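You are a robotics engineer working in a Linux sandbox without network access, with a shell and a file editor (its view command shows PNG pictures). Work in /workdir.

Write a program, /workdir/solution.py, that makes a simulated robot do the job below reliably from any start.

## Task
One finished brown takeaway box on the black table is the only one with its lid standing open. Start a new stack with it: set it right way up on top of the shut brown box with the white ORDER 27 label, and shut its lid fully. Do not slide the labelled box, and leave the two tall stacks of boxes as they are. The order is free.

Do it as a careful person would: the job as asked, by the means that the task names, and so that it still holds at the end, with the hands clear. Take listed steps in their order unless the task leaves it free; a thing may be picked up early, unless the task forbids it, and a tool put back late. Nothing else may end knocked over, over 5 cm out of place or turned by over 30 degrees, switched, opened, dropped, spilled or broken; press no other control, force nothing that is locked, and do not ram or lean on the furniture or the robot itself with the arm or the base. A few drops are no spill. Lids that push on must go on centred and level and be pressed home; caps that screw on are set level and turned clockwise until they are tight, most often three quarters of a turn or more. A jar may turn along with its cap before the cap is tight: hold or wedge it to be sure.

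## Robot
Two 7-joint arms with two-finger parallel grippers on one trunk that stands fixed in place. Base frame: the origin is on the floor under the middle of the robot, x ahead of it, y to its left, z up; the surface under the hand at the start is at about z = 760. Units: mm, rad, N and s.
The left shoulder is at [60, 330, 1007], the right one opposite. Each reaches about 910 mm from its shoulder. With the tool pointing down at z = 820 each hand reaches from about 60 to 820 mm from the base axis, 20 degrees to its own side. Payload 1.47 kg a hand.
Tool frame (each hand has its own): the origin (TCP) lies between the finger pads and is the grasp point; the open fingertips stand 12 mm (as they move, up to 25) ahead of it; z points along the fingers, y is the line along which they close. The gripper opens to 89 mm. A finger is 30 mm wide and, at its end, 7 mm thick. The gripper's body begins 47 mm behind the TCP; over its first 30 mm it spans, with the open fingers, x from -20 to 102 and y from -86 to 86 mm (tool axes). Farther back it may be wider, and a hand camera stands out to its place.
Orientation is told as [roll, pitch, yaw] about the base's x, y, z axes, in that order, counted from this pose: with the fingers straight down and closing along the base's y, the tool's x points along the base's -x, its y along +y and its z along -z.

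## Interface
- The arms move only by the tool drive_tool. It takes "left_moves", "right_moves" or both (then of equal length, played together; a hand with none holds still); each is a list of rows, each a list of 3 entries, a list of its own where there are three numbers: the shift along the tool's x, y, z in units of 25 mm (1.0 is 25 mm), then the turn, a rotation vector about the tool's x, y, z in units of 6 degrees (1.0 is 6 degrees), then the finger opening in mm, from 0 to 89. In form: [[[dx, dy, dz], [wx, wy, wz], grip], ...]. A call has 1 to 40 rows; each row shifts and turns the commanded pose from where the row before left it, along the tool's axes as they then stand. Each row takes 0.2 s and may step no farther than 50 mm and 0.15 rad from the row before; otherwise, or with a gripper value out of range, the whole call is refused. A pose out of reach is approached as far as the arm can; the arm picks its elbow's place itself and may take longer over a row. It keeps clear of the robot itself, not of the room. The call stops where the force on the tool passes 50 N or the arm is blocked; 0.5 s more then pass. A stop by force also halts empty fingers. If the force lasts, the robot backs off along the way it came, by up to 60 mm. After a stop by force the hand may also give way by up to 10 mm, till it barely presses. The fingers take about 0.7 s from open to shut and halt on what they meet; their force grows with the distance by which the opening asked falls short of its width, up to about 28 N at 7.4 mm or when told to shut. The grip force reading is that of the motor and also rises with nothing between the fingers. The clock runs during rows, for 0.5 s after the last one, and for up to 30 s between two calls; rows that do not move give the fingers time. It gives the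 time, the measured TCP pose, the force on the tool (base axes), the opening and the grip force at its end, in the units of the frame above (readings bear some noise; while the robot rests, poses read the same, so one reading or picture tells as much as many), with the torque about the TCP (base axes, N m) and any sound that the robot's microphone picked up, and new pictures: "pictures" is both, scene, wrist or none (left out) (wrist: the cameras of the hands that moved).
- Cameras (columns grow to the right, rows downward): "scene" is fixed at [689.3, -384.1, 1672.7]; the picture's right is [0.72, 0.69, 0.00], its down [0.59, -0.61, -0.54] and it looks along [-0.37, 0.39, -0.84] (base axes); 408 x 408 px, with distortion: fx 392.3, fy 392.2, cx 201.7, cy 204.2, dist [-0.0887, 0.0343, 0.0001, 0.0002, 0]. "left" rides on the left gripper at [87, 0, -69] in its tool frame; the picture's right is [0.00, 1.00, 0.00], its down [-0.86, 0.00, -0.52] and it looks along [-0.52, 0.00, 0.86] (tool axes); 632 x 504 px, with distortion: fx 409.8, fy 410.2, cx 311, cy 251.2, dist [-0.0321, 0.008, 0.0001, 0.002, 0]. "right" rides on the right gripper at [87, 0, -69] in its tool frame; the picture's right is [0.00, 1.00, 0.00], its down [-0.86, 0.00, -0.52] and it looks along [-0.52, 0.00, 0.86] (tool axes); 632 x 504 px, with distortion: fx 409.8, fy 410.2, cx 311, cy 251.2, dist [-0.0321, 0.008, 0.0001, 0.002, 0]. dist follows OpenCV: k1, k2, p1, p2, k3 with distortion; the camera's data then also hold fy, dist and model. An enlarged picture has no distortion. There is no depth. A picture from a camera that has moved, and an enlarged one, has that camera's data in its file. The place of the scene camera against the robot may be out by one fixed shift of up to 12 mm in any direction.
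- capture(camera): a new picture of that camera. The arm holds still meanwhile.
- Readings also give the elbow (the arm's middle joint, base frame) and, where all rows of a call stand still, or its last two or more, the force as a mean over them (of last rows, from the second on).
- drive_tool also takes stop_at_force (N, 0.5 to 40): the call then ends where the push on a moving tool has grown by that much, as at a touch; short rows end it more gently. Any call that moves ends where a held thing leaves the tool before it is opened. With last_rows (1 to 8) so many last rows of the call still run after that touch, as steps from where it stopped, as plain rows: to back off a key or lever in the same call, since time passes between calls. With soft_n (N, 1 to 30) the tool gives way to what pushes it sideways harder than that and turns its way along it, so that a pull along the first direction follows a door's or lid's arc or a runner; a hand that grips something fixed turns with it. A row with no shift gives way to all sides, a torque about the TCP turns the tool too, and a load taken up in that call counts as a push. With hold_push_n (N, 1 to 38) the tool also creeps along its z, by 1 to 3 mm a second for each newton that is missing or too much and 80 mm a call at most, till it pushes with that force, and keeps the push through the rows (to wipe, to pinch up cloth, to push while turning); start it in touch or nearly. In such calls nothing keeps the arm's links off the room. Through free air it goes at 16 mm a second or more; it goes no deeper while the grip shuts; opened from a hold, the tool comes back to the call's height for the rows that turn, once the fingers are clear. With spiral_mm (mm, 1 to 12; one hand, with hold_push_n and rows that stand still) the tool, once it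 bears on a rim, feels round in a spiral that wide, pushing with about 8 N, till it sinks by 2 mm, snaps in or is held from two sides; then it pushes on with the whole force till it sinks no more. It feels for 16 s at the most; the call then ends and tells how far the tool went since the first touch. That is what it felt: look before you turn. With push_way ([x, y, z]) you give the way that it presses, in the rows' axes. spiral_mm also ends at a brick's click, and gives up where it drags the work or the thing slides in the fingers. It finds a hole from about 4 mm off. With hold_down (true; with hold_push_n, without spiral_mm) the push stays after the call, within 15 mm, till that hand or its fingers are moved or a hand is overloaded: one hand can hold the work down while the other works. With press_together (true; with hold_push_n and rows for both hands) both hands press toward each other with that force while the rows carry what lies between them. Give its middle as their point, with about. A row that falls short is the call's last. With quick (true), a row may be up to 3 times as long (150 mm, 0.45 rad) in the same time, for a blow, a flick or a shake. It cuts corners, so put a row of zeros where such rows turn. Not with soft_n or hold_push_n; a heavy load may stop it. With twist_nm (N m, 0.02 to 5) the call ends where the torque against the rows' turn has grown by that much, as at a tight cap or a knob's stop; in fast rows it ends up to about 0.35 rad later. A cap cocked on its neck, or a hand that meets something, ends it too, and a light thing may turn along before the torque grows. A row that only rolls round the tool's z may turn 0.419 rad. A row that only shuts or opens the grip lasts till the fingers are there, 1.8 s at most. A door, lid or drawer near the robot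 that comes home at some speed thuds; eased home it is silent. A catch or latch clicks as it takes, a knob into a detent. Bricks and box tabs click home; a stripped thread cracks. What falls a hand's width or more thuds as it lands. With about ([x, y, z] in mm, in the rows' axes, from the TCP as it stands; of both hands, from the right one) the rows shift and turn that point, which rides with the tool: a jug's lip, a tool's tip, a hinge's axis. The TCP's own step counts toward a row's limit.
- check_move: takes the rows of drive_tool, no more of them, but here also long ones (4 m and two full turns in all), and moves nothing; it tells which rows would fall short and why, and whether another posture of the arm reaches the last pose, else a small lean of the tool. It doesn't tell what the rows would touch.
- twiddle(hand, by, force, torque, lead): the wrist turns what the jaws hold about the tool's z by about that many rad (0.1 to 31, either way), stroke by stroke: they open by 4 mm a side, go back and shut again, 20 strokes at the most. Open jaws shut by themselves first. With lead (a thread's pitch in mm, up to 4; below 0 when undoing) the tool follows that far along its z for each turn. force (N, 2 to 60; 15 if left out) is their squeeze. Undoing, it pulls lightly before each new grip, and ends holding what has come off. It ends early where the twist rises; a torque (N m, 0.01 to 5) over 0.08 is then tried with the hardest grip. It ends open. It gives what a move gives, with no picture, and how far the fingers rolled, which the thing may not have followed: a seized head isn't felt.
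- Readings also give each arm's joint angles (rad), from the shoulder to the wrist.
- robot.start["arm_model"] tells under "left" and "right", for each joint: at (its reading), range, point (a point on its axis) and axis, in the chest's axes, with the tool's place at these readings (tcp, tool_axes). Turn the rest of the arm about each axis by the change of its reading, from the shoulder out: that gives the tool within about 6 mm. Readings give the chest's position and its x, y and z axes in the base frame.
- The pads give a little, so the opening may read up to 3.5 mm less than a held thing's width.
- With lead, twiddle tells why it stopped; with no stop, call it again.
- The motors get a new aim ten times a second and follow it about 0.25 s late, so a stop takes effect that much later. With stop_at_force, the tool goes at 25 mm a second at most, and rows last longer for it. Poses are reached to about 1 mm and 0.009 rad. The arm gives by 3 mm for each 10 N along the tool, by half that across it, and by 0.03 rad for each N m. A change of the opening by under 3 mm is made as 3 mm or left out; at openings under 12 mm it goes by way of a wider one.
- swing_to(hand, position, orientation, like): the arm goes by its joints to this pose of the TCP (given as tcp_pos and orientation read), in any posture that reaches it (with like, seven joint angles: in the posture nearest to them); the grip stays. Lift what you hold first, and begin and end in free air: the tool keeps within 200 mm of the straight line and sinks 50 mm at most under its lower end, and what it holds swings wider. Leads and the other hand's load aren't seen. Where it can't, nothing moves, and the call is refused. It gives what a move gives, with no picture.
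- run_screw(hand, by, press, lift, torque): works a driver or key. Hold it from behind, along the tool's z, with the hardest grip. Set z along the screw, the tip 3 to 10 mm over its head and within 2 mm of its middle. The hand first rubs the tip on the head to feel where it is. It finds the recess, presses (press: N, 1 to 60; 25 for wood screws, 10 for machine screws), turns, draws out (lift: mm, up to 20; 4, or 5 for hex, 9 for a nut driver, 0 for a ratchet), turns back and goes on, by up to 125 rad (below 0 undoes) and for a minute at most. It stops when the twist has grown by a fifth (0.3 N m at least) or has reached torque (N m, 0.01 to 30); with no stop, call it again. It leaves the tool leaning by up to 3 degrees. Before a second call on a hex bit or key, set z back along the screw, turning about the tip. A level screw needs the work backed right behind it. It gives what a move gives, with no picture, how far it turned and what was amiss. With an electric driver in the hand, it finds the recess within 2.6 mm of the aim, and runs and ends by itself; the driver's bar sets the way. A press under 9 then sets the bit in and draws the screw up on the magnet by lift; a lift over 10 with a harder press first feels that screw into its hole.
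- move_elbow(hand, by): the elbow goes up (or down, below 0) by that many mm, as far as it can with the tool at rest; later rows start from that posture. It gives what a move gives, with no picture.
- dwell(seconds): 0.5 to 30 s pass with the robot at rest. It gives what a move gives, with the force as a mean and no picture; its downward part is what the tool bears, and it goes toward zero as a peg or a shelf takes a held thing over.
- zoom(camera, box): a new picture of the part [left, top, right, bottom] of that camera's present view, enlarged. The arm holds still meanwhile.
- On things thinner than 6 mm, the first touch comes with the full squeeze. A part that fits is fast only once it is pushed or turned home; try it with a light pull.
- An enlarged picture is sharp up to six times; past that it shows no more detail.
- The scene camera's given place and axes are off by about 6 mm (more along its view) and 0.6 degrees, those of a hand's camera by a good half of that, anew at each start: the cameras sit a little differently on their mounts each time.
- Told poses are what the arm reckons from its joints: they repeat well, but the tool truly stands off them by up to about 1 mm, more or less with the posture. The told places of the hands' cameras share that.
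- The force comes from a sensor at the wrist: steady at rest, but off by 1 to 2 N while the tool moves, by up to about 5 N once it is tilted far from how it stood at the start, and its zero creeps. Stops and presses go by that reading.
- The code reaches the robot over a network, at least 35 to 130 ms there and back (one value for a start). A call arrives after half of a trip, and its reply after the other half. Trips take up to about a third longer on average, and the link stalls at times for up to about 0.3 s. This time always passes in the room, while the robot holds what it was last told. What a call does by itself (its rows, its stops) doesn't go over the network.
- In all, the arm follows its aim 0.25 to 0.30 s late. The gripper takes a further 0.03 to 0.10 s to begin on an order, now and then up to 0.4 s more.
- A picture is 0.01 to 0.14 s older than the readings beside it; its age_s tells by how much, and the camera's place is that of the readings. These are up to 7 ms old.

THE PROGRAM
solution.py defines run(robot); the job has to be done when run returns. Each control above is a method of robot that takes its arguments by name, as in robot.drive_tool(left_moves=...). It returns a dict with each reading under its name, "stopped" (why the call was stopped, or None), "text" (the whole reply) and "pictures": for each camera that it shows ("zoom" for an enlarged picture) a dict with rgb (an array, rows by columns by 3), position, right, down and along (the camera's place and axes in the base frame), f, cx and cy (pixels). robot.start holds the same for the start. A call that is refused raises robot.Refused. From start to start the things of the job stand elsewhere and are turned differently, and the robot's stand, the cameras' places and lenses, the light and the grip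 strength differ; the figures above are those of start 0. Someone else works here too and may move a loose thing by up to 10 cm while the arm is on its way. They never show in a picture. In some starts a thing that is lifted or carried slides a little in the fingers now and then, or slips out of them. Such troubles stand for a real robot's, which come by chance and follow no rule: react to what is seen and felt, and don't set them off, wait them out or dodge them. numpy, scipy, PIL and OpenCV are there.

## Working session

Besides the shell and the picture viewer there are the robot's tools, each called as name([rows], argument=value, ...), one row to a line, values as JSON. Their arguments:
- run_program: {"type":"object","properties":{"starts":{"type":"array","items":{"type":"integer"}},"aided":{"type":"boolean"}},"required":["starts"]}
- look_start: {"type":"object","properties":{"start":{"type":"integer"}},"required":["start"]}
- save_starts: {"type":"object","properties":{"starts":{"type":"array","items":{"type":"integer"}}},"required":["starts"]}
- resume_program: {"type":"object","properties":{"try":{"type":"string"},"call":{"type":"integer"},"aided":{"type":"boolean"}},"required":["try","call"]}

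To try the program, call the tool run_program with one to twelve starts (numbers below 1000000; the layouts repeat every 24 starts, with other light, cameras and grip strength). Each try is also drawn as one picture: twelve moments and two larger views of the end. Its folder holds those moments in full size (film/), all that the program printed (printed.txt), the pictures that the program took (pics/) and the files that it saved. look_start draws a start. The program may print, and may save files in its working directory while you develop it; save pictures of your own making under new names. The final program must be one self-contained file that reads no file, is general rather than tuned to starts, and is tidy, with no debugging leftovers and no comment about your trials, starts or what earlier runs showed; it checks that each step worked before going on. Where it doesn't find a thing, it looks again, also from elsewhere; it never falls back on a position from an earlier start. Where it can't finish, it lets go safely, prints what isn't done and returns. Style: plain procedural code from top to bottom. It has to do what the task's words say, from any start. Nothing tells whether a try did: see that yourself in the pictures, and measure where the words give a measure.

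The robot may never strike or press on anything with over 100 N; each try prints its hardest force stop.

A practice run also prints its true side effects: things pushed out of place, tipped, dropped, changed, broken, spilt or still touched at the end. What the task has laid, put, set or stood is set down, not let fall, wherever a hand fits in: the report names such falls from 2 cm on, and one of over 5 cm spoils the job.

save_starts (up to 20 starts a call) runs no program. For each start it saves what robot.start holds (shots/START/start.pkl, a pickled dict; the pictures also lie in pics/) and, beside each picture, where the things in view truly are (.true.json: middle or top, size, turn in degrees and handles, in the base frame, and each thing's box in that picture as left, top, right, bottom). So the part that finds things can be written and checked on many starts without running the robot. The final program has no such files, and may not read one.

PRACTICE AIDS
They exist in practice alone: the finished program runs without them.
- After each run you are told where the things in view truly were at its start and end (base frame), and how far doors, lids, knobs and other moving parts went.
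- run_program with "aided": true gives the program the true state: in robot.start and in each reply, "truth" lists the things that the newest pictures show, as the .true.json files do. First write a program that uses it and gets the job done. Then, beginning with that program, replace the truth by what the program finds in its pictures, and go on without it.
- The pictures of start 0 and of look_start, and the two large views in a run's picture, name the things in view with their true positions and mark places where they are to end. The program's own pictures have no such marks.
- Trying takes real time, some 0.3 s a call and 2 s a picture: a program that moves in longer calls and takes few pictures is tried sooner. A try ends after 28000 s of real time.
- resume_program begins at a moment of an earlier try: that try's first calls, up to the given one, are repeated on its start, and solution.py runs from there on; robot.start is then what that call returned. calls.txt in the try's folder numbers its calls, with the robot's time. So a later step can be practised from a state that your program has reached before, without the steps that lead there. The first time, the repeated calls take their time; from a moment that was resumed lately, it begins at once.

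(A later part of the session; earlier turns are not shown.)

run_program(starts=[248,249,250,251,252,253,254,255,256,257,258,259], aided=false)

```text
start 248: the program ran to its end; ended at 207 s after 165 calls; force stops 0; side effects: none; picture: runs/036_start248/film.png
truly, at the start (base frame, mm): takeaway box middle [570.0, -131.0, 789.0], turned 90.0 degrees; order box middle [550.0, 230.0, 789.0], turned -90.0 degrees; box lid middle [570.0, 50.0, 874.0], turned to 98.0 degrees (shut 0.0, open 98.0); box lid middle [550.0, 234.0, 808.0], turned to -0.0 degrees (shut 0.0, open 98.0)
truly, at the end (base frame, mm): takeaway box middle [551.0, 235.0, 853.0], turned 90.0 degrees; box lid middle [551.0, 231.0, 872.0], turned to -0.0 degrees (shut 0.0, open 98.0); box lid middle [550.0, 234.0, 808.0], turned to -0.0 degrees (shut 0.0, open 98.0); box lid middle [505.0, 800.0, 1065.0], turned to -0.0 degrees (shut 0.0, open 98.0)
truly, parts that move: box lid turns from 0 (shut) to 98 (open) degrees: 98 at the start, 98 to 98 on the way, 98 at the end; box lid turns from 0 (shut) to 98 (open) degrees: -0 at the start, -0 to -0 on the way, -0 at the end; box lid turns from 0 (shut) to 98 (open) degrees: 98 at the start, 98 to 98 on the way, 98 at the end; tray right corner tab turns from 90 (shut) to 0 (open) degrees: -0.1 at the start, -0.1 to -0.1 on the way, -0.1 at the end; tray right corner tab turns from 90 (shut) to 0 (open) degrees: -0 at the start, -0 to -0 on the way, -0 at the end; tray right corner tab turns from 90 (shut) to 0 (open) degrees: -0 at the start, -0 to -0 on the way, -0 at the end; tray right corner tab turns from 90 (shut) to 0 (open) degrees: 0.3 at the start, 0.3 to 0.3 on the way, 0.3 at the end; tray right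 corner tab turns from 90 (shut) to 0 (open) degrees: -0 at the start, -0 to -0 on the way, -0 at the end
Done: the box stands on the labelled box with its lid shut.

start 249: the program ran to its end; ended at 83 s after 57 calls; force stops 0; side effects: none; picture: runs/036_start249/film.png
truly, at the start (base frame, mm): takeaway box middle [520.0, -81.0, 789.0], turned 90.0 degrees; box lid middle [520.0, 100.0, 874.0], turned to 98.0 degrees (shut 0.0, open 98.0); box lid middle [500.0, 284.0, 808.0], turned to -0.0 degrees (shut 0.0, open 98.0)
truly, at the end (base frame, mm): takeaway box middle [500.0, 285.0, 853.0], turned 89.0 degrees; box lid middle [500.0, 281.0, 872.0], turned to -0.0 degrees (shut 0.0, open 98.0); box lid middle [500.0, 284.0, 808.0], turned to -0.0 degrees (shut 0.0, open 98.0)
truly, parts that move: box lid turns from 0 (shut) to 98 (open) degrees: 98 at the start, 98 to 98 on the way, 98 at the end; box lid turns from 0 (shut) to 98 (open) degrees: -0 at the start, -0 to -0 on the way, -0 at the end; box lid turns from 0 (shut) to 98 (open) degrees: 98 at the start, 98 to 98 on the way, 98 at the end; tray right corner tab turns from 90 (shut) to 0 (open) degrees: -0.1 at the start, -0.1 to -0.1 on the way, -0.1 at the end; tray right corner tab turns from 90 (shut) to 0 (open) degrees: -0 at the start, -0 to -0 on the way, -0 at the end; tray right corner tab turns from 90 (shut) to 0 (open) degrees: -0 at the start, -0 to -0 on the way, -0 at the end; tray right corner tab turns from 90 (shut) to 0 (open) degrees: -0 at the start, -0 to -0 on the way, -0 at the end; tray right corner tab turns from 90 (shut) to 0 (open) degrees: 0.3 at the start, 0.3 to 0.3 on the way, 0.3 at the end
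Done: the box stands on the labelled box with its lid shut.

start 250: the program ran to its end; ended at 96 s after 71 calls; force stops 0; side effects: none; picture: runs/036_start250/film.png
truly, at the start (base frame, mm): takeaway box middle [570.0, -81.0, 789.0], turned 90.0 degrees; order box middle [550.0, 280.0, 789.0], turned -90.0 degrees; box lid middle [570.0, 100.0, 874.0], turned to 98.0 degrees (shut 0.0, open 98.0)
truly, at the end (base frame, mm): takeaway box middle [551.0, 286.0, 853.0], turned 90.0 degrees; box lid middle [551.0, 283.0, 872.0], turned to -0.0 degrees (shut 0.0, open 98.0); box lid middle [550.0, 284.0, 808.0], turned to -0.0 degrees (shut 0.0, open 98.0)
truly, parts that move: box lid turns from 0 (shut) to 98 (open) degrees: 98 at the start, 98 to 98 on the way, 98 at the end; tray right corner tab turns from 90 (shut) to 0 (open) degrees: -0.1 at the start, -0.1 to -0.1 on the way, -0.1 at the end; tray right corner tab turns from 90 (shut) to 0 (open) degrees: -0 at the start, -0 to -0 on the way, -0 at the end; tray right corner tab turns from 90 (shut) to 0 (open) degrees: -0 at the start, -0 to -0 on the way, -0 at the end; tray right corner tab turns from 90 (shut) to 0 (open) degrees: -0 at the start, -0 to -0 on the way, -0 at the end; tray right corner tab turns from 90 (shut) to 0 (open) degrees: 0.3 at the start, 0.3 to 0.3 on the way, 0.3 at the end; tray right corner tab turns from 90 (shut) to 0 (open) degrees: -0 at the start, -0 to -0 on the way, -0 at the end; tray right corner tab turns from 90 (shut) to 0 (open) degrees: 0.3 at the start, 0.3 to 0.3 on the way, 0.3 at the end
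Done: the box stands on the labelled box with its lid shut.

start 251: the program ran to its end; ended at 82 s after 57 calls; force stops 0; side effects: none; picture: runs/036_start251/film.png
truly, at the start (base frame, mm): takeaway box middle [520.0, -131.0, 789.0], turned 90.0 degrees; box lid middle [520.0, 50.0, 874.0], turned to 98.0 degrees (shut 0.0, open 98.0); box lid middle [500.0, 234.0, 808.0], turned to -0.0 degrees (shut 0.0, open 98.0)
truly, at the end (base frame, mm): takeaway box middle [499.0, 235.0, 853.0], turned 90.0 degrees; box lid middle [499.0, 231.0, 872.0], turned to -0.0 degrees (shut 0.0, open 98.0); box lid middle [500.0, 234.0, 808.0], turned to -0.0 degrees (shut 0.0, open 98.0)
truly, parts that move: box lid turns from 0 (shut) to 98 (open) degrees: 98 at the start, 98 to 98 on the way, 98 at the end; box lid turns from 0 (shut) to 98 (open) degrees: -0 at the start, -0 to -0 on the way, -0 at the end; box lid turns from 0 (shut) to 98 (open) degrees: 98 at the start, 98 to 98 on the way, 98 at the end; tray right corner tab turns from 90 (shut) to 0 (open) degrees: -0.1 at the start, -0.1 to -0.1 on the way, -0.1 at the end; tray right corner tab turns from 90 (shut) to 0 (open) degrees: -0 at the start, -0 to -0 on the way, -0 at the end; tray right corner tab turns from 90 (shut) to 0 (open) degrees: -0 at the start, -0 to -0 on the way, -0 at the end; tray right corner tab turns from 90 (shut) to 0 (open) degrees: -0 at the start, -0 to -0 on the way, -0 at the end; tray right corner tab turns from 90 (shut) to 0 (open) degrees: 0.3 at the start, 0.3 to 0.3 on the way, 0.3 at the end
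Done: the box stands on the labelled box with its lid shut.

start 252: the program ran to its end; ended at 88 s after 61 calls; force stops 0; side effects: none; picture: runs/036_start252/film.png
truly, at the start (base frame, mm): takeaway box middle [620.0, -231.0, 789.0], turned 90.0 degrees; order box middle [610.0, 209.0, 789.0], turned -75.0 degrees; box lid middle [620.0, -50.0, 874.0], turned to 98.0 degrees (shut 0.0, open 98.0)
truly, at the end (base frame, mm): takeaway box middle [610.0, 218.0, 853.0], turned 106.0 degrees; order box middle [610.0, 209.0, 789.0], turned -75.0 degrees; box lid middle [611.0, 214.0, 872.0], turned to -0.0 degrees (shut 0.0, open 98.0); box lid middle [554.0, 700.0, 1065.0], turned to -0.0 degrees (shut 0.0, open 98.0); box lid middle [561.0, 715.0, 1130.0], turned to -0.0 degrees (shut 0.0, open 98.0); takeaway box middle [557.0, 715.0, 1111.0], turned 180.0 degrees; takeaway box middle [551.0, 700.0, 1046.0], turned 180.0 degrees; box lid middle [571.0, 697.0, 1001.0], turned to -0.0 degrees (shut 0.0, open 98.0); takeaway box middle [567.0, 697.0, 982.0], turned 176.0 degrees; box lid middle [609.0, 213.0, 808.0], turned to -0.0 degrees (shut 0.0, open 98.0); box lid middle [570.0, 706.0, 936.0], turned to -0.0 degrees (shut 0.0, open 98.0)
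truly, parts that move: box lid turns from 0 (shut) to 98 (open) degrees: 98 at the start, 98 to 98 on the way, 98 at the end; tray right corner tab turns from 90 (shut) to 0 (open) degrees: -0.1 at the start, -0.1 to -0.1 on the way, -0.1 at the end; tray right corner tab turns from 90 (shut) to 0 (open) degrees: -0 at the start, -0 to -0 on the way, -0 at the end; tray right corner tab turns from 90 (shut) to 0 (open) degrees: -0 at the start, -0 to -0 on the way, -0 at the end; tray right corner tab turns from 90 (shut) to 0 (open) degrees: 0.3 at the start, 0.3 to 0.3 on the way, 0.3 at the end; tray right corner tab turns from 90 (shut) to 0 (open) degrees: -0 at the start, -0 to -0 on the way, -0 at the end; tray right corner tab turns from 90 (shut) to 0 (open) degrees: 0.3 at the start, 0.3 to 0.3 on the way, 0.3 at the end; tray right corner tab turns from 90 (shut) to 0 (open) degrees: 0.3 at the start, 0.3 to 0.3 on the way, 0.3 at the end
Done: the box stands on the labelled box with its lid shut.

start 253: the program ran to its end; ended at 90 s after 68 calls; force stops 0; side effects: none; picture: runs/036_start253/film.png
truly, at the start (base frame, mm): takeaway box middle [520.0, -81.0, 789.0], turned 90.0 degrees; order box middle [500.0, 280.0, 789.0], turned -90.0 degrees; box lid middle [520.0, 100.0, 874.0], turned to 98.0 degrees (shut 0.0, open 98.0); box lid middle [500.0, 284.0, 808.0], turned to -0.0 degrees (shut 0.0, open 98.0)
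truly, at the end (base frame, mm): takeaway box middle [500.0, 285.0, 853.0], turned 90.0 degrees; box lid middle [500.0, 281.0, 872.0], turned to -0.0 degrees (shut 0.0, open 98.0); box lid middle [500.0, 284.0, 808.0], turned to -0.0 degrees (shut 0.0, open 98.0)
truly, parts that move: box lid turns from 0 (shut) to 98 (open) degrees: 98 at the start, 98 to 98 on the way, 98 at the end; box lid turns from 0 (shut) to 98 (open) degrees: -0 at the start, -0 to -0 on the way, -0 at the end; box lid turns from 0 (shut) to 98 (open) degrees: 98 at the start, 98 to 98 on the way, 98 at the end; tray right corner tab turns from 90 (shut) to 0 (open) degrees: -0.1 at the start, -0.1 to -0.1 on the way, -0.1 at the end; tray right corner tab turns from 90 (shut) to 0 (open) degrees: -0 at the start, -0 to -0 on the way, -0 at the end; tray right corner tab turns from 90 (shut) to 0 (open) degrees: -0 at the start, -0 to -0 on the way, -0 at the end; tray right corner tab turns from 90 (shut) to 0 (open) degrees: -0 at the start, -0 to -0 on the way, -0 at the end; tray right corner tab turns from 90 (shut) to 0 (open) degrees: 0.3 at the start, 0.3 to 0.3 on the way, 0.3 at the end
Done: the box stands on the labelled box with its lid shut.

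start 254: the program ran to its end; ended at 86 s after 57 calls; force stops 0; side effects: none; picture: runs/036_start254/film.png
truly, at the start (base frame, mm): takeaway box middle [470.0, -131.0, 789.0], turned 90.0 degrees; box lid middle [470.0, 50.0, 874.0], turned to 98.0 degrees (shut 0.0, open 98.0); box lid middle [450.0, 234.0, 808.0], turned to -0.0 degrees (shut 0.0, open 98.0)
truly, at the end (base frame, mm): takeaway box middle [449.0, 235.0, 853.0], turned 89.0 degrees; box lid middle [449.0, 231.0, 872.0], turned to -0.0 degrees (shut 0.0, open 98.0); box lid middle [450.0, 234.0, 808.0], turned to -0.0 degrees (shut 0.0, open 98.0)
truly, parts that move: box lid turns from 0 (shut) to 98 (open) degrees: 98 at the start, 98 to 98 on the way, 98 at the end; box lid turns from 0 (shut) to 98 (open) degrees: -0 at the start, -0 to -0 on the way, -0 at the end; box lid turns from 0 (shut) to 98 (open) degrees: 98 at the start, 98 to 98 on the way, 98 at the end; tray right corner tab turns from 90 (shut) to 0 (open) degrees: -0.1 at the start, -0.1 to -0.1 on the way, -0.1 at the end; tray right corner tab turns from 90 (shut) to 0 (open) degrees: -0 at the start, -0 to -0 on the way, -0 at the end; tray right corner tab turns from 90 (shut) to 0 (open) degrees: -0 at the start, -0 to -0 on the way, -0 at the end; tray right corner tab turns from 90 (shut) to 0 (open) degrees: -0 at the start, -0 to -0 on the way, -0 at the end; tray right corner tab turns from 90 (shut) to 0 (open) degrees: 0.3 at the start, 0.3 to 0.3 on the way, 0.3 at the end
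Done: the box stands on the labelled box with its lid shut.

start 255: the program ran to its end; ended at 115 s after 86 calls; force stops 0; side effects: none; picture: runs/036_start255/film.png
truly, at the start (base frame, mm): takeaway box middle [470.0, -181.0, 789.0], turned 90.0 degrees; box lid middle [470.0, 0.0, 874.0], turned to 98.0 degrees (shut 0.0, open 98.0); box lid middle [450.0, 184.0, 808.0], turned to -0.0 degrees (shut 0.0, open 98.0)
truly, at the end (base frame, mm): takeaway box middle [451.0, 181.0, 853.0], turned 89.0 degrees; box lid middle [451.0, 177.0, 872.0], turned to -0.0 degrees (shut 0.0, open 98.0); box lid middle [450.0, 184.0, 808.0], turned to -0.0 degrees (shut 0.0, open 98.0)
truly, parts that move: box lid turns from 0 (shut) to 98 (open) degrees: 98 at the start, 98 to 98 on the way, 98 at the end; box lid turns from 0 (shut) to 98 (open) degrees: -0 at the start, -0 to -0 on the way, -0 at the end; box lid turns from 0 (shut) to 98 (open) degrees: 98 at the start, 98 to 98 on the way, 98 at the end; tray right corner tab turns from 90 (shut) to 0 (open) degrees: -0.1 at the start, -0.1 to -0.1 on the way, -0.1 at the end; tray right corner tab turns from 90 (shut) to 0 (open) degrees: -0 at the start, -0 to -0 on the way, -0 at the end; tray right corner tab turns from 90 (shut) to 0 (open) degrees: -0 at the start, -0 to -0 on the way, -0 at the end; tray right corner tab turns from 90 (shut) to 0 (open) degrees: -0 at the start, -0 to -0 on the way, -0 at the end; tray right corner tab turns from 90 (shut) to 0 (open) degrees: 0.3 at the start, 0.3 to 0.3 on the way, 0.3 at the end
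Done: the box stands on the labelled box with its lid shut.

start 256: the program ran to its end; ended at 83 s after 57 calls; force stops 0; side effects: none; picture: runs/036_start256/film.png
truly, at the start (base frame, mm): takeaway box middle [520.0, -81.0, 789.0], turned 90.0 degrees; box lid middle [520.0, 100.0, 874.0], turned to 98.0 degrees (shut 0.0, open 98.0); box lid middle [500.0, 284.0, 808.0], turned to -0.0 degrees (shut 0.0, open 98.0)
truly, at the end (base frame, mm): takeaway box middle [500.0, 285.0, 853.0], turned 90.0 degrees; box lid middle [500.0, 281.0, 872.0], turned to -0.0 degrees (shut 0.0, open 98.0); box lid middle [500.0, 284.0, 808.0], turned to -0.0 degrees (shut 0.0, open 98.0); box lid middle [455.0, 850.0, 1065.0], turned to -0.0 degrees (shut 0.0, open 98.0)
truly, parts that move: box lid turns from 0 (shut) to 98 (open) degrees: 98 at the start, 98 to 98 on the way, 98 at the end; box lid turns from 0 (shut) to 98 (open) degrees: -0 at the start, -0 to -0 on the way, -0 at the end; box lid turns from 0 (shut) to 98 (open) degrees: 98 at the start, 98 to 98 on the way, 98 at the end; tray right corner tab turns from 90 (shut) to 0 (open) degrees: -0.1 at the start, -0.1 to -0.1 on the way, -0.1 at the end; tray right corner tab turns from 90 (shut) to 0 (open) degrees: -0 at the start, -0 to -0 on the way, -0 at the end; tray right corner tab turns from 90 (shut) to 0 (open) degrees: -0 at the start, -0 to -0 on the way, -0 at the end; tray right corner tab turns from 90 (shut) to 0 (open) degrees: -0 at the start, -0 to -0 on the way, -0 at the end; tray right corner tab turns from 90 (shut) to 0 (open) degrees: 0.3 at the start, 0.3 to 0.3 on the way, 0.3 at the end
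Done: the box stands on the labelled box with its lid shut.

start 257: the program ran to its end; ended at 85 s after 57 calls; force stops 0; side effects: none; picture: runs/036_start257/film.png
truly, at the start (base frame, mm): takeaway box middle [570.0, -81.0, 789.0], turned 90.0 degrees; order box middle [505.0, 286.0, 789.0], turned 164.0 degrees; box lid middle [570.0, 100.0, 874.0], turned to 98.0 degrees (shut 0.0, open 98.0); box lid middle [508.0, 285.0, 808.0], turned to -0.0 degrees (shut 0.0, open 98.0)
truly, at the end (base frame, mm): takeaway box middle [507.0, 285.0, 853.0], turned 74.0 degrees; order box middle [505.0, 286.0, 789.0], turned 164.0 degrees; box lid middle [506.0, 281.0, 872.0], turned to -0.0 degrees (shut 0.0, open 98.0); box lid middle [508.0, 285.0, 808.0], turned to -0.0 degrees (shut 0.0, open 98.0)
truly, parts that move: box lid turns from 0 (shut) to 98 (open) degrees: 98 at the start, 98 to 98 on the way, 98 at the end; box lid turns from 0 (shut) to 98 (open) degrees: -0 at the start, -0 to -0 on the way, -0 at the end; box lid turns from 0 (shut) to 98 (open) degrees: 98 at the start, 98 to 98 on the way, 98 at the end; tray right corner tab turns from 90 (shut) to 0 (open) degrees: -0.1 at the start, -0.1 to -0.1 on the way, -0.1 at the end; tray right corner tab turns from 90 (shut) to 0 (open) degrees: -0 at the start, -0 to -0 on the way, -0 at the end; tray right corner tab turns from 90 (shut) to 0 (open) degrees: -0 at the start, -0 to -0 on the way, -0 at the end; tray right corner tab turns from 90 (shut) to 0 (open) degrees: -0 at the start, -0 to -0 on the way, -0 at the end; tray right corner tab turns from 90 (shut) to 0 (open) degrees: 0.3 at the start, 0.3 to 0.3 on the way, 0.3 at the end
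Done: the box stands on the labelled box with its lid shut.

start 258: the program ran to its end; ended at 83 s after 57 calls; force stops 0; side effects: none; picture: runs/036_start258/film.png
truly, at the start (base frame, mm): takeaway box middle [470.0, -181.0, 789.0], turned 90.0 degrees; box lid middle [470.0, 0.0, 874.0], turned to 98.0 degrees (shut 0.0, open 98.0); sleeve of 6 oz foam cups middle [659.0, -478.0, 975.0], turned -90.0 degrees; box lid middle [450.0, 184.0, 808.0], turned to -0.0 degrees (shut 0.0, open 98.0); cardboard scrap middle [381.0, -460.0, 761.0], turned -90.0 degrees; cardboard disc middle [440.0, -446.0, 761.0], turned -90.0 degrees; cardboard disc middle [456.0, -436.0, 761.0], turned -90.0 degrees; cardboard scrap middle [472.0, -432.0, 761.0], turned -90.0 degrees; cardboard disc middle [468.0, -450.0, 761.0], turned -90.0 degrees
truly, at the end (base frame, mm): takeaway box middle [450.0, 184.0, 853.0], turned 89.0 degrees; box lid middle [450.0, 180.0, 872.0], turned to -0.0 degrees (shut 0.0, open 98.0); box lid middle [450.0, 184.0, 808.0], turned to -0.0 degrees (shut 0.0, open 98.0)
truly, parts that move: box lid turns from 0 (shut) to 98 (open) degrees: 98 at the start, 98 to 98 on the way, 98 at the end; box lid turns from 0 (shut) to 98 (open) degrees: -0 at the start, -0 to -0 on the way, -0 at the end; box lid turns from 0 (shut) to 98 (open) degrees: 98 at the start, 98 to 98 on the way, 98 at the end; tray right corner tab turns from 90 (shut) to 0 (open) degrees: -0.1 at the start, -0.1 to -0.1 on the way, -0.1 at the end; tray right corner tab turns from 90 (shut) to 0 (open) degrees: -0 at the start, -0 to -0 on the way, -0 at the end; tray right corner tab turns from 90 (shut) to 0 (open) degrees: -0 at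 the start, -0 to -0 on the way, -0 at the end; tray right corner tab turns from 90 (shut) to 0 (open) degrees: -0 at the start, -0 to -0 on the way, -0 at the end; tray right corner tab turns from 90 (shut) to 0 (open) degrees: 0.3 at the start, 0.3 to 0.3 on the way, 0.3 at the end
Done: the box stands on the labelled box with its lid shut.

start 259: the program ran to its end; ended at 82 s after 57 calls; force stops 0; side effects: none; picture: runs/036_start259/film.png
truly, at the start (base frame, mm): takeaway box middle [570.0, -181.0, 789.0], turned 90.0 degrees; order box middle [550.0, 180.0, 789.0], turned -90.0 degrees; box lid middle [570.0, 0.0, 874.0], turned to 98.0 degrees (shut 0.0, open 98.0); box lid middle [550.0, 184.0, 808.0], turned to -0.0 degrees (shut 0.0, open 98.0)
truly, at the end (base frame, mm): takeaway box middle [549.0, 183.0, 853.0], turned 89.0 degrees; order box middle [550.0, 180.0, 789.0], turned -90.0 degrees; box lid middle [549.0, 179.0, 872.0], turned to -0.0 degrees (shut 0.0, open 98.0); box lid middle [550.0, 184.0, 808.0], turned to -0.0 degrees (shut 0.0, open 98.0)
truly, parts that move: box lid turns from 0 (shut) to 98 (open) degrees: 98 at the start, 98 to 98 on the way, 98 at the end; box lid turns from 0 (shut) to 98 (open) degrees: -0 at the start, -0 to -0 on the way, -0 at the end; box lid turns from 0 (shut) to 98 (open) degrees: 98 at the start, 98 to 98 on the way, 98 at the end; tray right corner tab turns from 90 (shut) to 0 (open) degrees: -0.1 at the start, -0.1 to -0.1 on the way, -0.1 at the end; tray right corner tab turns from 90 (shut) to 0 (open) degrees: -0 at the start, -0 to -0 on the way, -0 at the end; tray right corner tab turns from 90 (shut) to 0 (open) degrees: -0 at the start,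 -0 to -0 on the way, -0 at the end; tray right corner tab turns from 90 (shut) to 0 (open) degrees: -0 at the start, -0 to -0 on the way, -0 at the end; tray right corner tab turns from 90 (shut) to 0 (open) degrees: 0.3 at the start, 0.3 to 0.3 on the way, 0.3 at the end
Done: the box stands on the labelled box with its lid shut.
```

```bash
cd /workdir && cat dev/tr.py; ls runs/036_start248; echo; cat runs/036_start248/calls.txt | cut -c1-170
```

```text
import sys,glob,json,numpy as np
for r in sys.argv[1:]:
    print(r, ' '.join('%s:%s'%(f.split('/')[-1][:3],np.round(json.load(open(f))['position']).astype(int).tolist()) for f in sorted(glob.glob(f'runs/{r}/pics/*_right.json'))).replace(', ',','))
calls.txt
film
film.png
pics
printed.txt
solution.py

1 0.1 s capture
2 0.2 s capture
3 5.1 s drive_tool
4 6.5 s drive_tool
5 7.7 s move_elbow
6 7.7 s capture
7 7.8 s capture
8 9.8 s drive_tool
9 9.8 s capture
10 9.9 s capture
11 11.4 s drive_tool
12 11.4 s capture
13 11.5 s capture
14 14.9 s drive_tool
15 14.9 s capture
16 15.0 s capture
17 18.8 s drive_tool
18 21.8 s drive_tool
19 21.9 s capture
20 22.0 s capture
21 25.8 s drive_tool
22 27.4 s drive_tool
23 28.3 s move_elbow
24 28.3 s capture
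25 28.4 s capture
26 30.6 s drive_tool
27 30.7 s capture
28 30.8 s capture
29 32.3 s drive_tool
30 32.4 s capture
31 32.5 s capture
32 35.8 s drive_tool
33 35.9 s capture
34 35.9 s capture
35 37.7 s drive_tool
36 37.8 s capture
37 37.9 s capture
38 39.2 s drive_tool
39 41.4 s drive_tool
40 41.5 s capture
41 41.5 s capture
42 43.5 s drive_tool
43 44.3 s drive_tool
44 51.6 s drive_tool
45 52.7 s drive_tool
46 54.1 s drive_tool
47 54.9 s drive_tool
48 58.3 s drive_tool
49 60.3 s drive_tool
50 61.9 s drive_tool
51 61.9 s capture
52 62.0 s capture
53 63.8 s drive_tool
54 65.6 s drive_tool
55 66.5 s move_elbow
56 66.5 s capture
57 66.6 s capture
58 68.7 s drive_tool
59 68.7 s capture
60 68.8 s capture
61 70.3 s drive_tool
62 70.4 s capture
63 70.5 s capture
64 73.8 s drive_tool
65 73.8 s capture
66 73.9 s capture
67 75.8 s drive_tool
68 75.9 s capture
69 76.0 s capture
70 77.3 s drive_tool
71 79.5 s drive_tool
72 79.5 s capture
73 79.6 s capture
74 81.6 s drive_tool
75 82.4 s drive_tool
76 89.8 s drive_tool
77 90.9 s drive_tool
78 92.5 s drive_tool
79 93.3 s drive_tool
80 96.7 s drive_tool
81 98.7 s drive_tool
82 100.3 s drive_tool
83 100.3 s capture
84 100.4 s capture
85 102.2 s drive_tool
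86 103.8 s drive_tool
87 104.7 s move_elbow
88 104.8 s capture
89 104.9 s capture
90 106.9 s drive_tool
91 106.9 s capture
92 107.0 s capture
93 108.5 s drive_tool
94 108.6 s capture
95 108.6 s capture
96 111.7 s drive_tool
97 111.8 s capture
98 111.9 s capture
99 113.6 s drive_tool
100 113.6 s capture
101 113.7 s capture
102 115.0 s drive_tool
103 117.2 s drive_tool
104 117.3 s capture
105 117.4 s capture
106 119.5 s drive_tool
107 124.2 s drive_tool
108 125.5 s drive_tool
109 127.6 s drive_tool
110 131.0 s drive_tool
111 133.0 s drive_tool
112 134.2 s drive_tool
113 134.2 s capture
114 134.3 s capture
115 136.2 s drive_tool
116 138.4 s drive_tool
117 139.3 s move_elbow
118 139.3 s capture
119 139.4 s capture
120 141.5 s drive_tool
121 141.6 s capture
122 141.7 s capture
123 143.1 s drive_tool
124 143.2 s capture
125 143.3 s capture
126 146.4 s drive_tool
127 146.4 s capture
128 146.5 s capture
129 148.2 s drive_tool
130 148.2 s capture
131 148.3 s capture
132 149.6 s drive_tool
133 151.8 s drive_tool
134 151.9 s capture
135 151.9 s capture
136 154.2 s drive_tool
137 160.3 s drive_tool
138 160.3 s capture
139 160.4 s capture
140 161.9 s drive_tool
141 167.6 s drive_tool
142 167.6 s capture
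143 167.7 s capture
144 168.6 s drive_tool
145 171.7 s drive_tool
146 172.9 s drive_tool
147 174.5 s drive_tool
148 175.2 s drive_tool
149 178.7 s drive_tool
150 180.7 s drive_tool
151 181.5 s drive_tool
152 184.5 s drive_tool
153 184.5 s capture
154 184.6 s capture
155 186.8 s move_elbow
156 189.6 s drive_tool
157 189.6 s capture
158 189.7 s capture
159 191.4 s drive_tool
160 198.8 s drive_tool
161 201.3 s drive_tool
162 204.8 s drive_tool
163 206.4 s drive_tool
164 206.5 s capture
165 206.6 s capture
```

View /workdir/runs/036_start248/film.png

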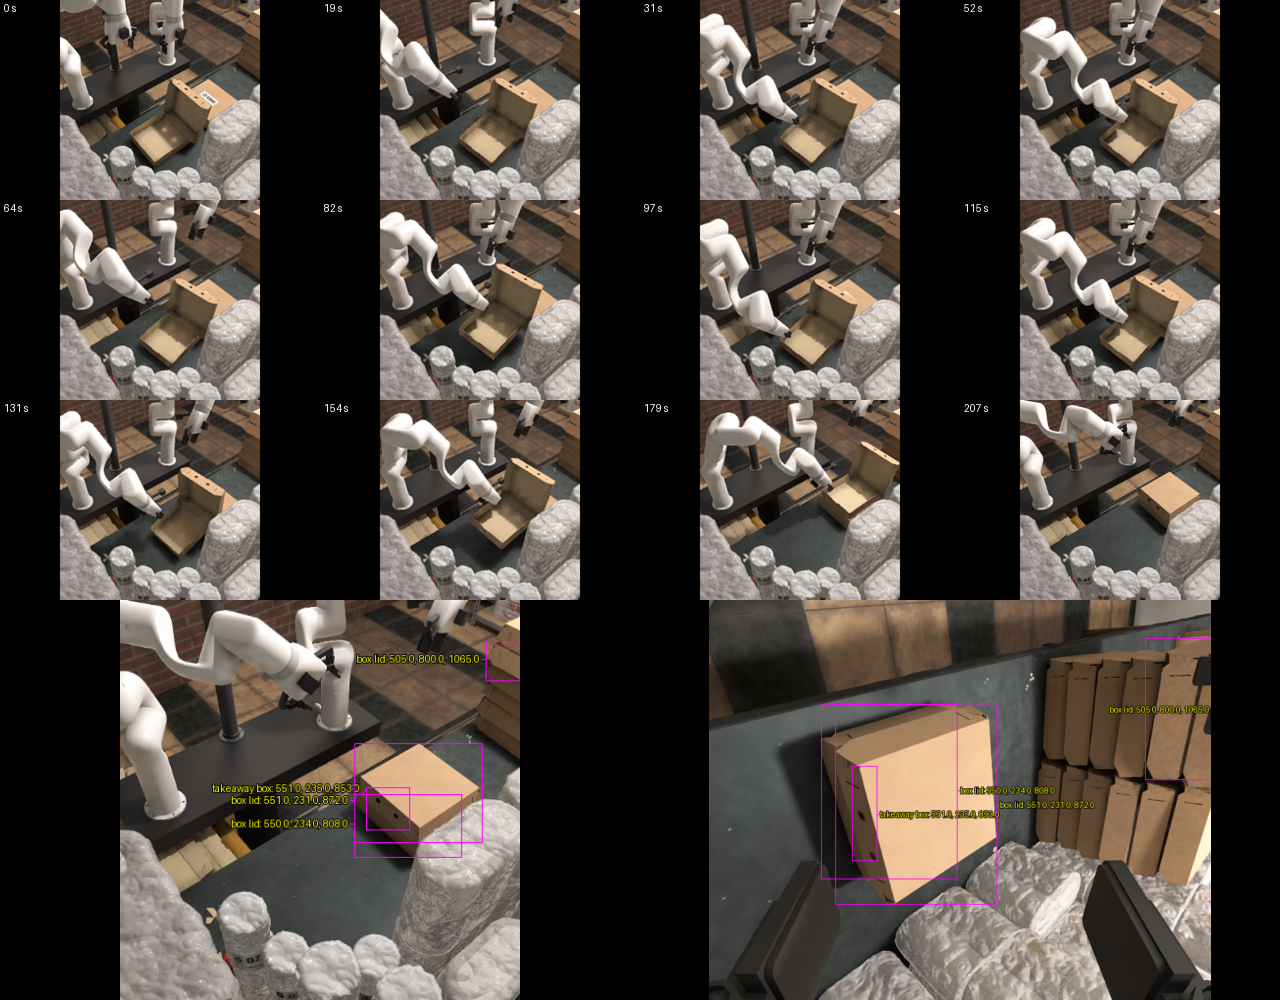

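```bash
cd /workdir && ls runs/036_start248/pics | grep png | tr '\n' ' '; echo; cat dev/mont.py; echo; cat dev/wrap.py; echo; cat dev/ed.py; echo; cat dev/mk.sh; echo; cat dev/lg.sh
```

```text
000_left.png 000_right.png 000_scene.png 001_left.png 002_right.png 007_left.png 008_right.png 010_left.png 011_right.png 014_left.png 015_right.png 017_left.png 018_right.png 022_left.png 023_right.png 028_left.png 029_right.png 031_left.png 032_right.png 035_left.png 036_right.png 038_left.png 040_right.png 042_left.png 043_right.png 047_left.png 048_right.png 060_left.png 061_right.png 066_left.png 067_right.png 069_left.png 070_right.png 073_left.png 074_right.png 076_left.png 077_right.png 080_left.png 081_right.png 084_left.png 085_right.png 098_left.png 099_right.png 104_left.png 105_right.png 107_left.png 108_right.png 111_left.png 112_right.png 114_left.png 115_right.png 117_left.png 118_right.png 122_left.png 123_right.png 133_left.png 134_right.png 139_left.png 140_right.png 142_left.png 143_right.png 145_left.png 146_right.png 149_left.png 150_right.png 152_left.png 153_right.png 156_left.png 157_right.png 161_left.png 162_right.png 166_left.png 167_right.png 178_left.png 179_right.png 183_left.png 184_right.png 191_left.png 192_right.png 
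import sys,cv2,numpy as np
n=int(sys.argv[1]); w=int(sys.argv[2]); fs=sys.argv[3:]
h=int(w*0.8)
ims=[]
for f in fs:
    im=cv2.imread(f); s=min(w/im.shape[1],h/im.shape[0]); im=cv2.resize(im,None,fx=s,fy=s,interpolation=cv2.INTER_AREA)
    c=np.zeros((h,w,3),np.uint8); c[:im.shape[0],:im.shape[1]]=im[:h,:w]
    cv2.putText(c,f.split('/')[-1][:-4] if not f.startswith('runs') else f.split('/')[1][4:]+' '+f.split('/')[-1][:-4],(4,16),0,0.5,(0,255,255),1); ims.append(c)
while len(ims)%n: ims.append(ims[0]*0)
cv2.imwrite('/workdir/dev/v.png',np.vstack([np.hstack(ims[i:i+n]) for i in range(0,len(ims),n)]))



# ======================================================== development logging
import pickle as _pk, time as _tm, inspect as _ins
_LOG = []; _T = {}; _OUT = open('log.txt', 'w')
def _p(*a): print(*a, file=_OUT, flush=True)
def _upd(r):
    for t in r.get('truth') or []:
        if t['name'] == 'takeaway box' and t['centre'][1] < 600: _T['box'] = t
        if t['name'] == 'order box': _T['order'] = (np.array(t['centre'][:2]), t['yaw'])
        if t['name'] == 'box lid':
            if t['now'] == 0 and t['pivot'][2] < 763 and t['centre'][1] < 560 and t['centre'][0] > 300:
                p = np.array(t['pivot'][:2]); u = p - t['handles'][0][:2]; u /= np.linalg.norm(u)
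                _T['order'] = (p - 117 * u, np.degrees(np.arctan2(u[1], u[0])))
            elif t['centre'][1] < 600 and t['centre'][0] > 300 and t['centre'][2] > 760: _T['lid'] = t
def _tb():
    if 'box' not in _T: return ''
    b = _T['box']
    return ' || T %s %s tilt %s lid %s ord %s' % (b['centre'], b['yaw'], b['tilt'], _T.get('lid', {}).get('now'), np.round(_T['order'][0]) if 'order' in _T else None)
def _fb(b):
    if not isinstance(b, dict): return str(b)
    return '%s h%.1f t%.1f l%.1f n%s s%.2f' % (np.round(placed(b, np.array([0, 0, 29.])), 1), heading_of(b), tilt_of(b), b['lid'], b.get('seen'), b.get('share', 0))
class _Robot:
    def __init__(s, r): s.r = r; s.start = r.start; s.Refused = r.Refused; s.n = 0; _upd(r.start)
    def capture(s, **k):
        s.n += 1; r = s.r.capture(**k); _upd(r)
        _LOG.append((s.n, k['camera'], r['pictures'][k['camera']], {a: b for a, b in readings.items() if a not in ('pictures', 'truth')}, dict(_T)))
        return r
    def drive_tool(s, **k):
        s.n += 1; r = s.r.drive_tool(**k); _upd(r); h = 'left' if 'left_moves' in k else 'right'
        ex = [l[:140] for l in r['text'].split('\n') if ('out of reach' in l or l.split(':')[0] not in r) and 'joints allow a' not in l and 'stops so far' not in l and 'changed by' not in l]
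        who = [f.function for f in _ins.stack()[1:5] if f.function not in ('drive', 'do_job', 'run', '_run')]
        np.set_printoptions(suppress=True); _p(' #%d %s %s t%.0f %s w%s F%s el%s %s %s' % (s.n, h[0], '<'.join(who[:2]), r['t'], np.round(r[h + '_tcp_pos']), r[h + '_width'], r[h + '_ft_force'], np.round(r[h + '_elbow']), (r['stopped'] or '')[15:75], ex or '') + ' J%s' % np.round(r[h + '_joint angles'], 1)[[0, 1, 2, 4, 6]])
        return r
    def move_elbow(s, **k):
        s.n += 1; h = k['hand']
        try: r = s.r.move_elbow(**k)
        except s.Refused as e: _p('REFUSED', e); raise
        _p(' #%d %s elbow %s J%s %s' % (s.n, h[0], np.round(r[h + '_elbow']), np.round(r[h + '_joint angles'], 1), r['stopped'] or '')); return r
    def __getattr__(s, a): return getattr(s.r, a)
def _logged(name, only=None):
    f = globals()[name]
    def g(*a, **k):
        t = _tm.process_time(); r = f(*a, **k); who = _ins.stack()[1].function
        if only is None or who in only:
            _p('%s<%s: %s (%.1fs)%s' % (name, who, _fb(r), _tm.process_time() - t, _tb()))
        return r
    globals()[name] = g
for _n in ('search_order_box', 'search_takeaway_box'): _logged(_n)
_tob = track_order_box
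def track_order_box(v, o, b):
    r = _tob(v, o, b); _p('  ord', r, _fb(o)); return r
_logged('refit', ('take_hold', 'shut_lid')); _logged('fit', ('set_on_stack', 'held_box'))
_run = run
def run(robot):
    try: _run(_Robot(robot))
    finally: _pk.dump(_LOG, open('log.pkl', 'wb'))

s=open('/workdir/dev/main.py').read()
def rep(a,b):
    global s
    assert s.count(a)==1,(s.count(a),a)
    s=s.replace(a,b)
def block(a,b,new):
    global s
    i=s.index(a); j=s.index(b,i); s=s[:i]+new+s[j:]
def save():
    open('/workdir/dev/main.py','w').write(s)
    open('/workdir/solution.py','w').write(s+open('/workdir/dev/wrap.py').read())

cat dev/main.py dev/wrap.py dev/drops.py > solution.py; echo "_DROPS += $1" >> solution.py

#!/bin/bash
# lg.sh run [from] [to]: compact log
sed -n "${2:-1},${3:-999}p" runs/$1/log.txt | sed -E 's/ el\[[^]]*\]//; s/\.0,/,/g; s/\.0\]/]/g; s/ +/ /g; s/\(right hand\): the //; s/\([0-9.]+s\)//; s/set_on_stack/SOS/g; s/take_hold/TH/g; s/move_box/MB/g; s/track_order_box/ord/; s/search_takeaway_box/SEARCH/; s/force on the tool changed.*/TOUCH/' | cut -c1-170
```

```bash
cd /workdir && P=runs/036_start248/pics; python dev/mont.py 4 400 $P/042_left.png $P/047_left.png $P/043_right.png $P/048_right.png $P/080_left.png $P/084_left.png $P/081_right.png $P/085_right.png $P/117_left.png $P/122_left.png $P/118_right.png $P/123_right.png $P/152_left.png $P/156_left.png $P/153_right.png $P/157_right.png
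```

```text
(no output)
```

View /workdir/dev/v.png

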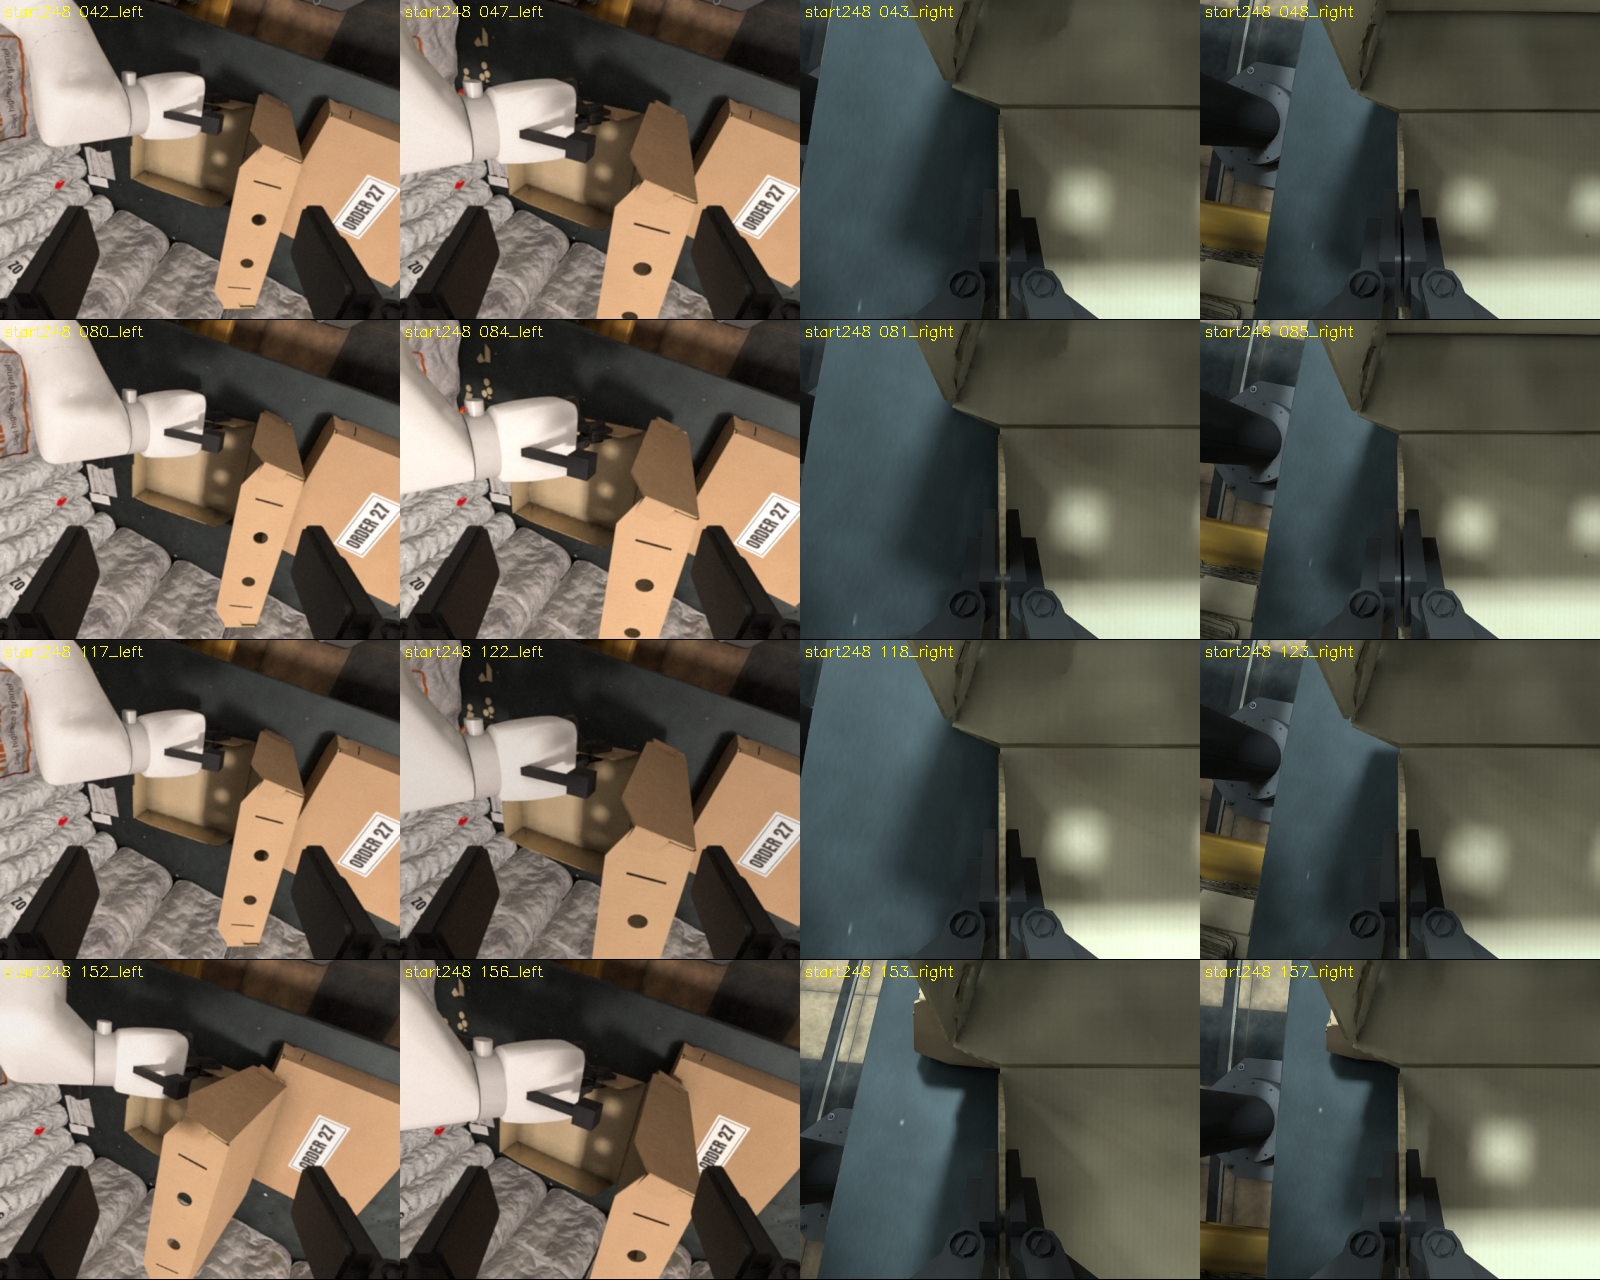

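```bash
cd /workdir && cp solution.py dev/final_3be7.py && cat dev/main.py dev/wrap.py > solution.py && python dev/tr.py 036_start250 036_start252 036_start253 036_start255
```

```text
036_start250 000:[266,-171,1301] 002:[266,-171,1301] 008:[466,-112,1167] 011:[466,-71,992] 015:[466,-30,948] 018:[467,-110,1168] 024:[542,-113,1168] 027:[530,-75,992] 031:[518,-35,947] 034:[509,2,903] 038:[509,2,903] 042:[508,2,999] 048:[502,148,1000] 053:[475,260,1000] 058:[445,373,1000] 072:[302,20,1254] 077:[302,21,1254] 086:[302,21,1254]
036_start252 000:[205,-261,1245] 002:[206,-261,1245] 008:[516,-259,1168] 011:[514,-217,992] 015:[515,-178,948] 018:[516,-138,904] 022:[515,-138,904] 026:[514,-139,998] 031:[492,-57,998] 037:[488,52,999] 042:[486,164,1000] 047:[483,276,1001] 061:[360,-47,1254] 066:[361,-46,1254] 075:[360,-47,1254]
036_start253 000:[255,-192,1266] 002:[255,-192,1266] 008:[414,-109,1168] 011:[413,-68,992] 015:[412,-107,1169] 020:[492,-112,1168] 024:[480,-71,992] 027:[471,-33,947] 031:[459,5,903] 034:[459,5,903] 039:[458,5,999] 044:[452,150,1000] 049:[423,256,1003] 054:[395,366,1011] 068:[250,20,1253] 073:[250,21,1254] 082:[250,21,1254]
036_start255 000:[240,-216,1311] 002:[240,-216,1311] 008:[365,-208,1168] 012:[364,-167,992] 015:[365,-127,948] 019:[366,-89,903] 022:[365,-89,902] 027:[365,-89,998] 038:[364,-224,1160] 044:[365,-205,1168] 047:[366,-165,993] 051:[365,-127,947] 054:[366,-87,904] 058:[366,-87,904] 062:[366,-86,999] 068:[360,34,1002] 073:[357,148,1009] 078:[347,266,1016] 090:[200,-69,1253] 095:[201,-68,1253] 104:[201,-68,1253]
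```

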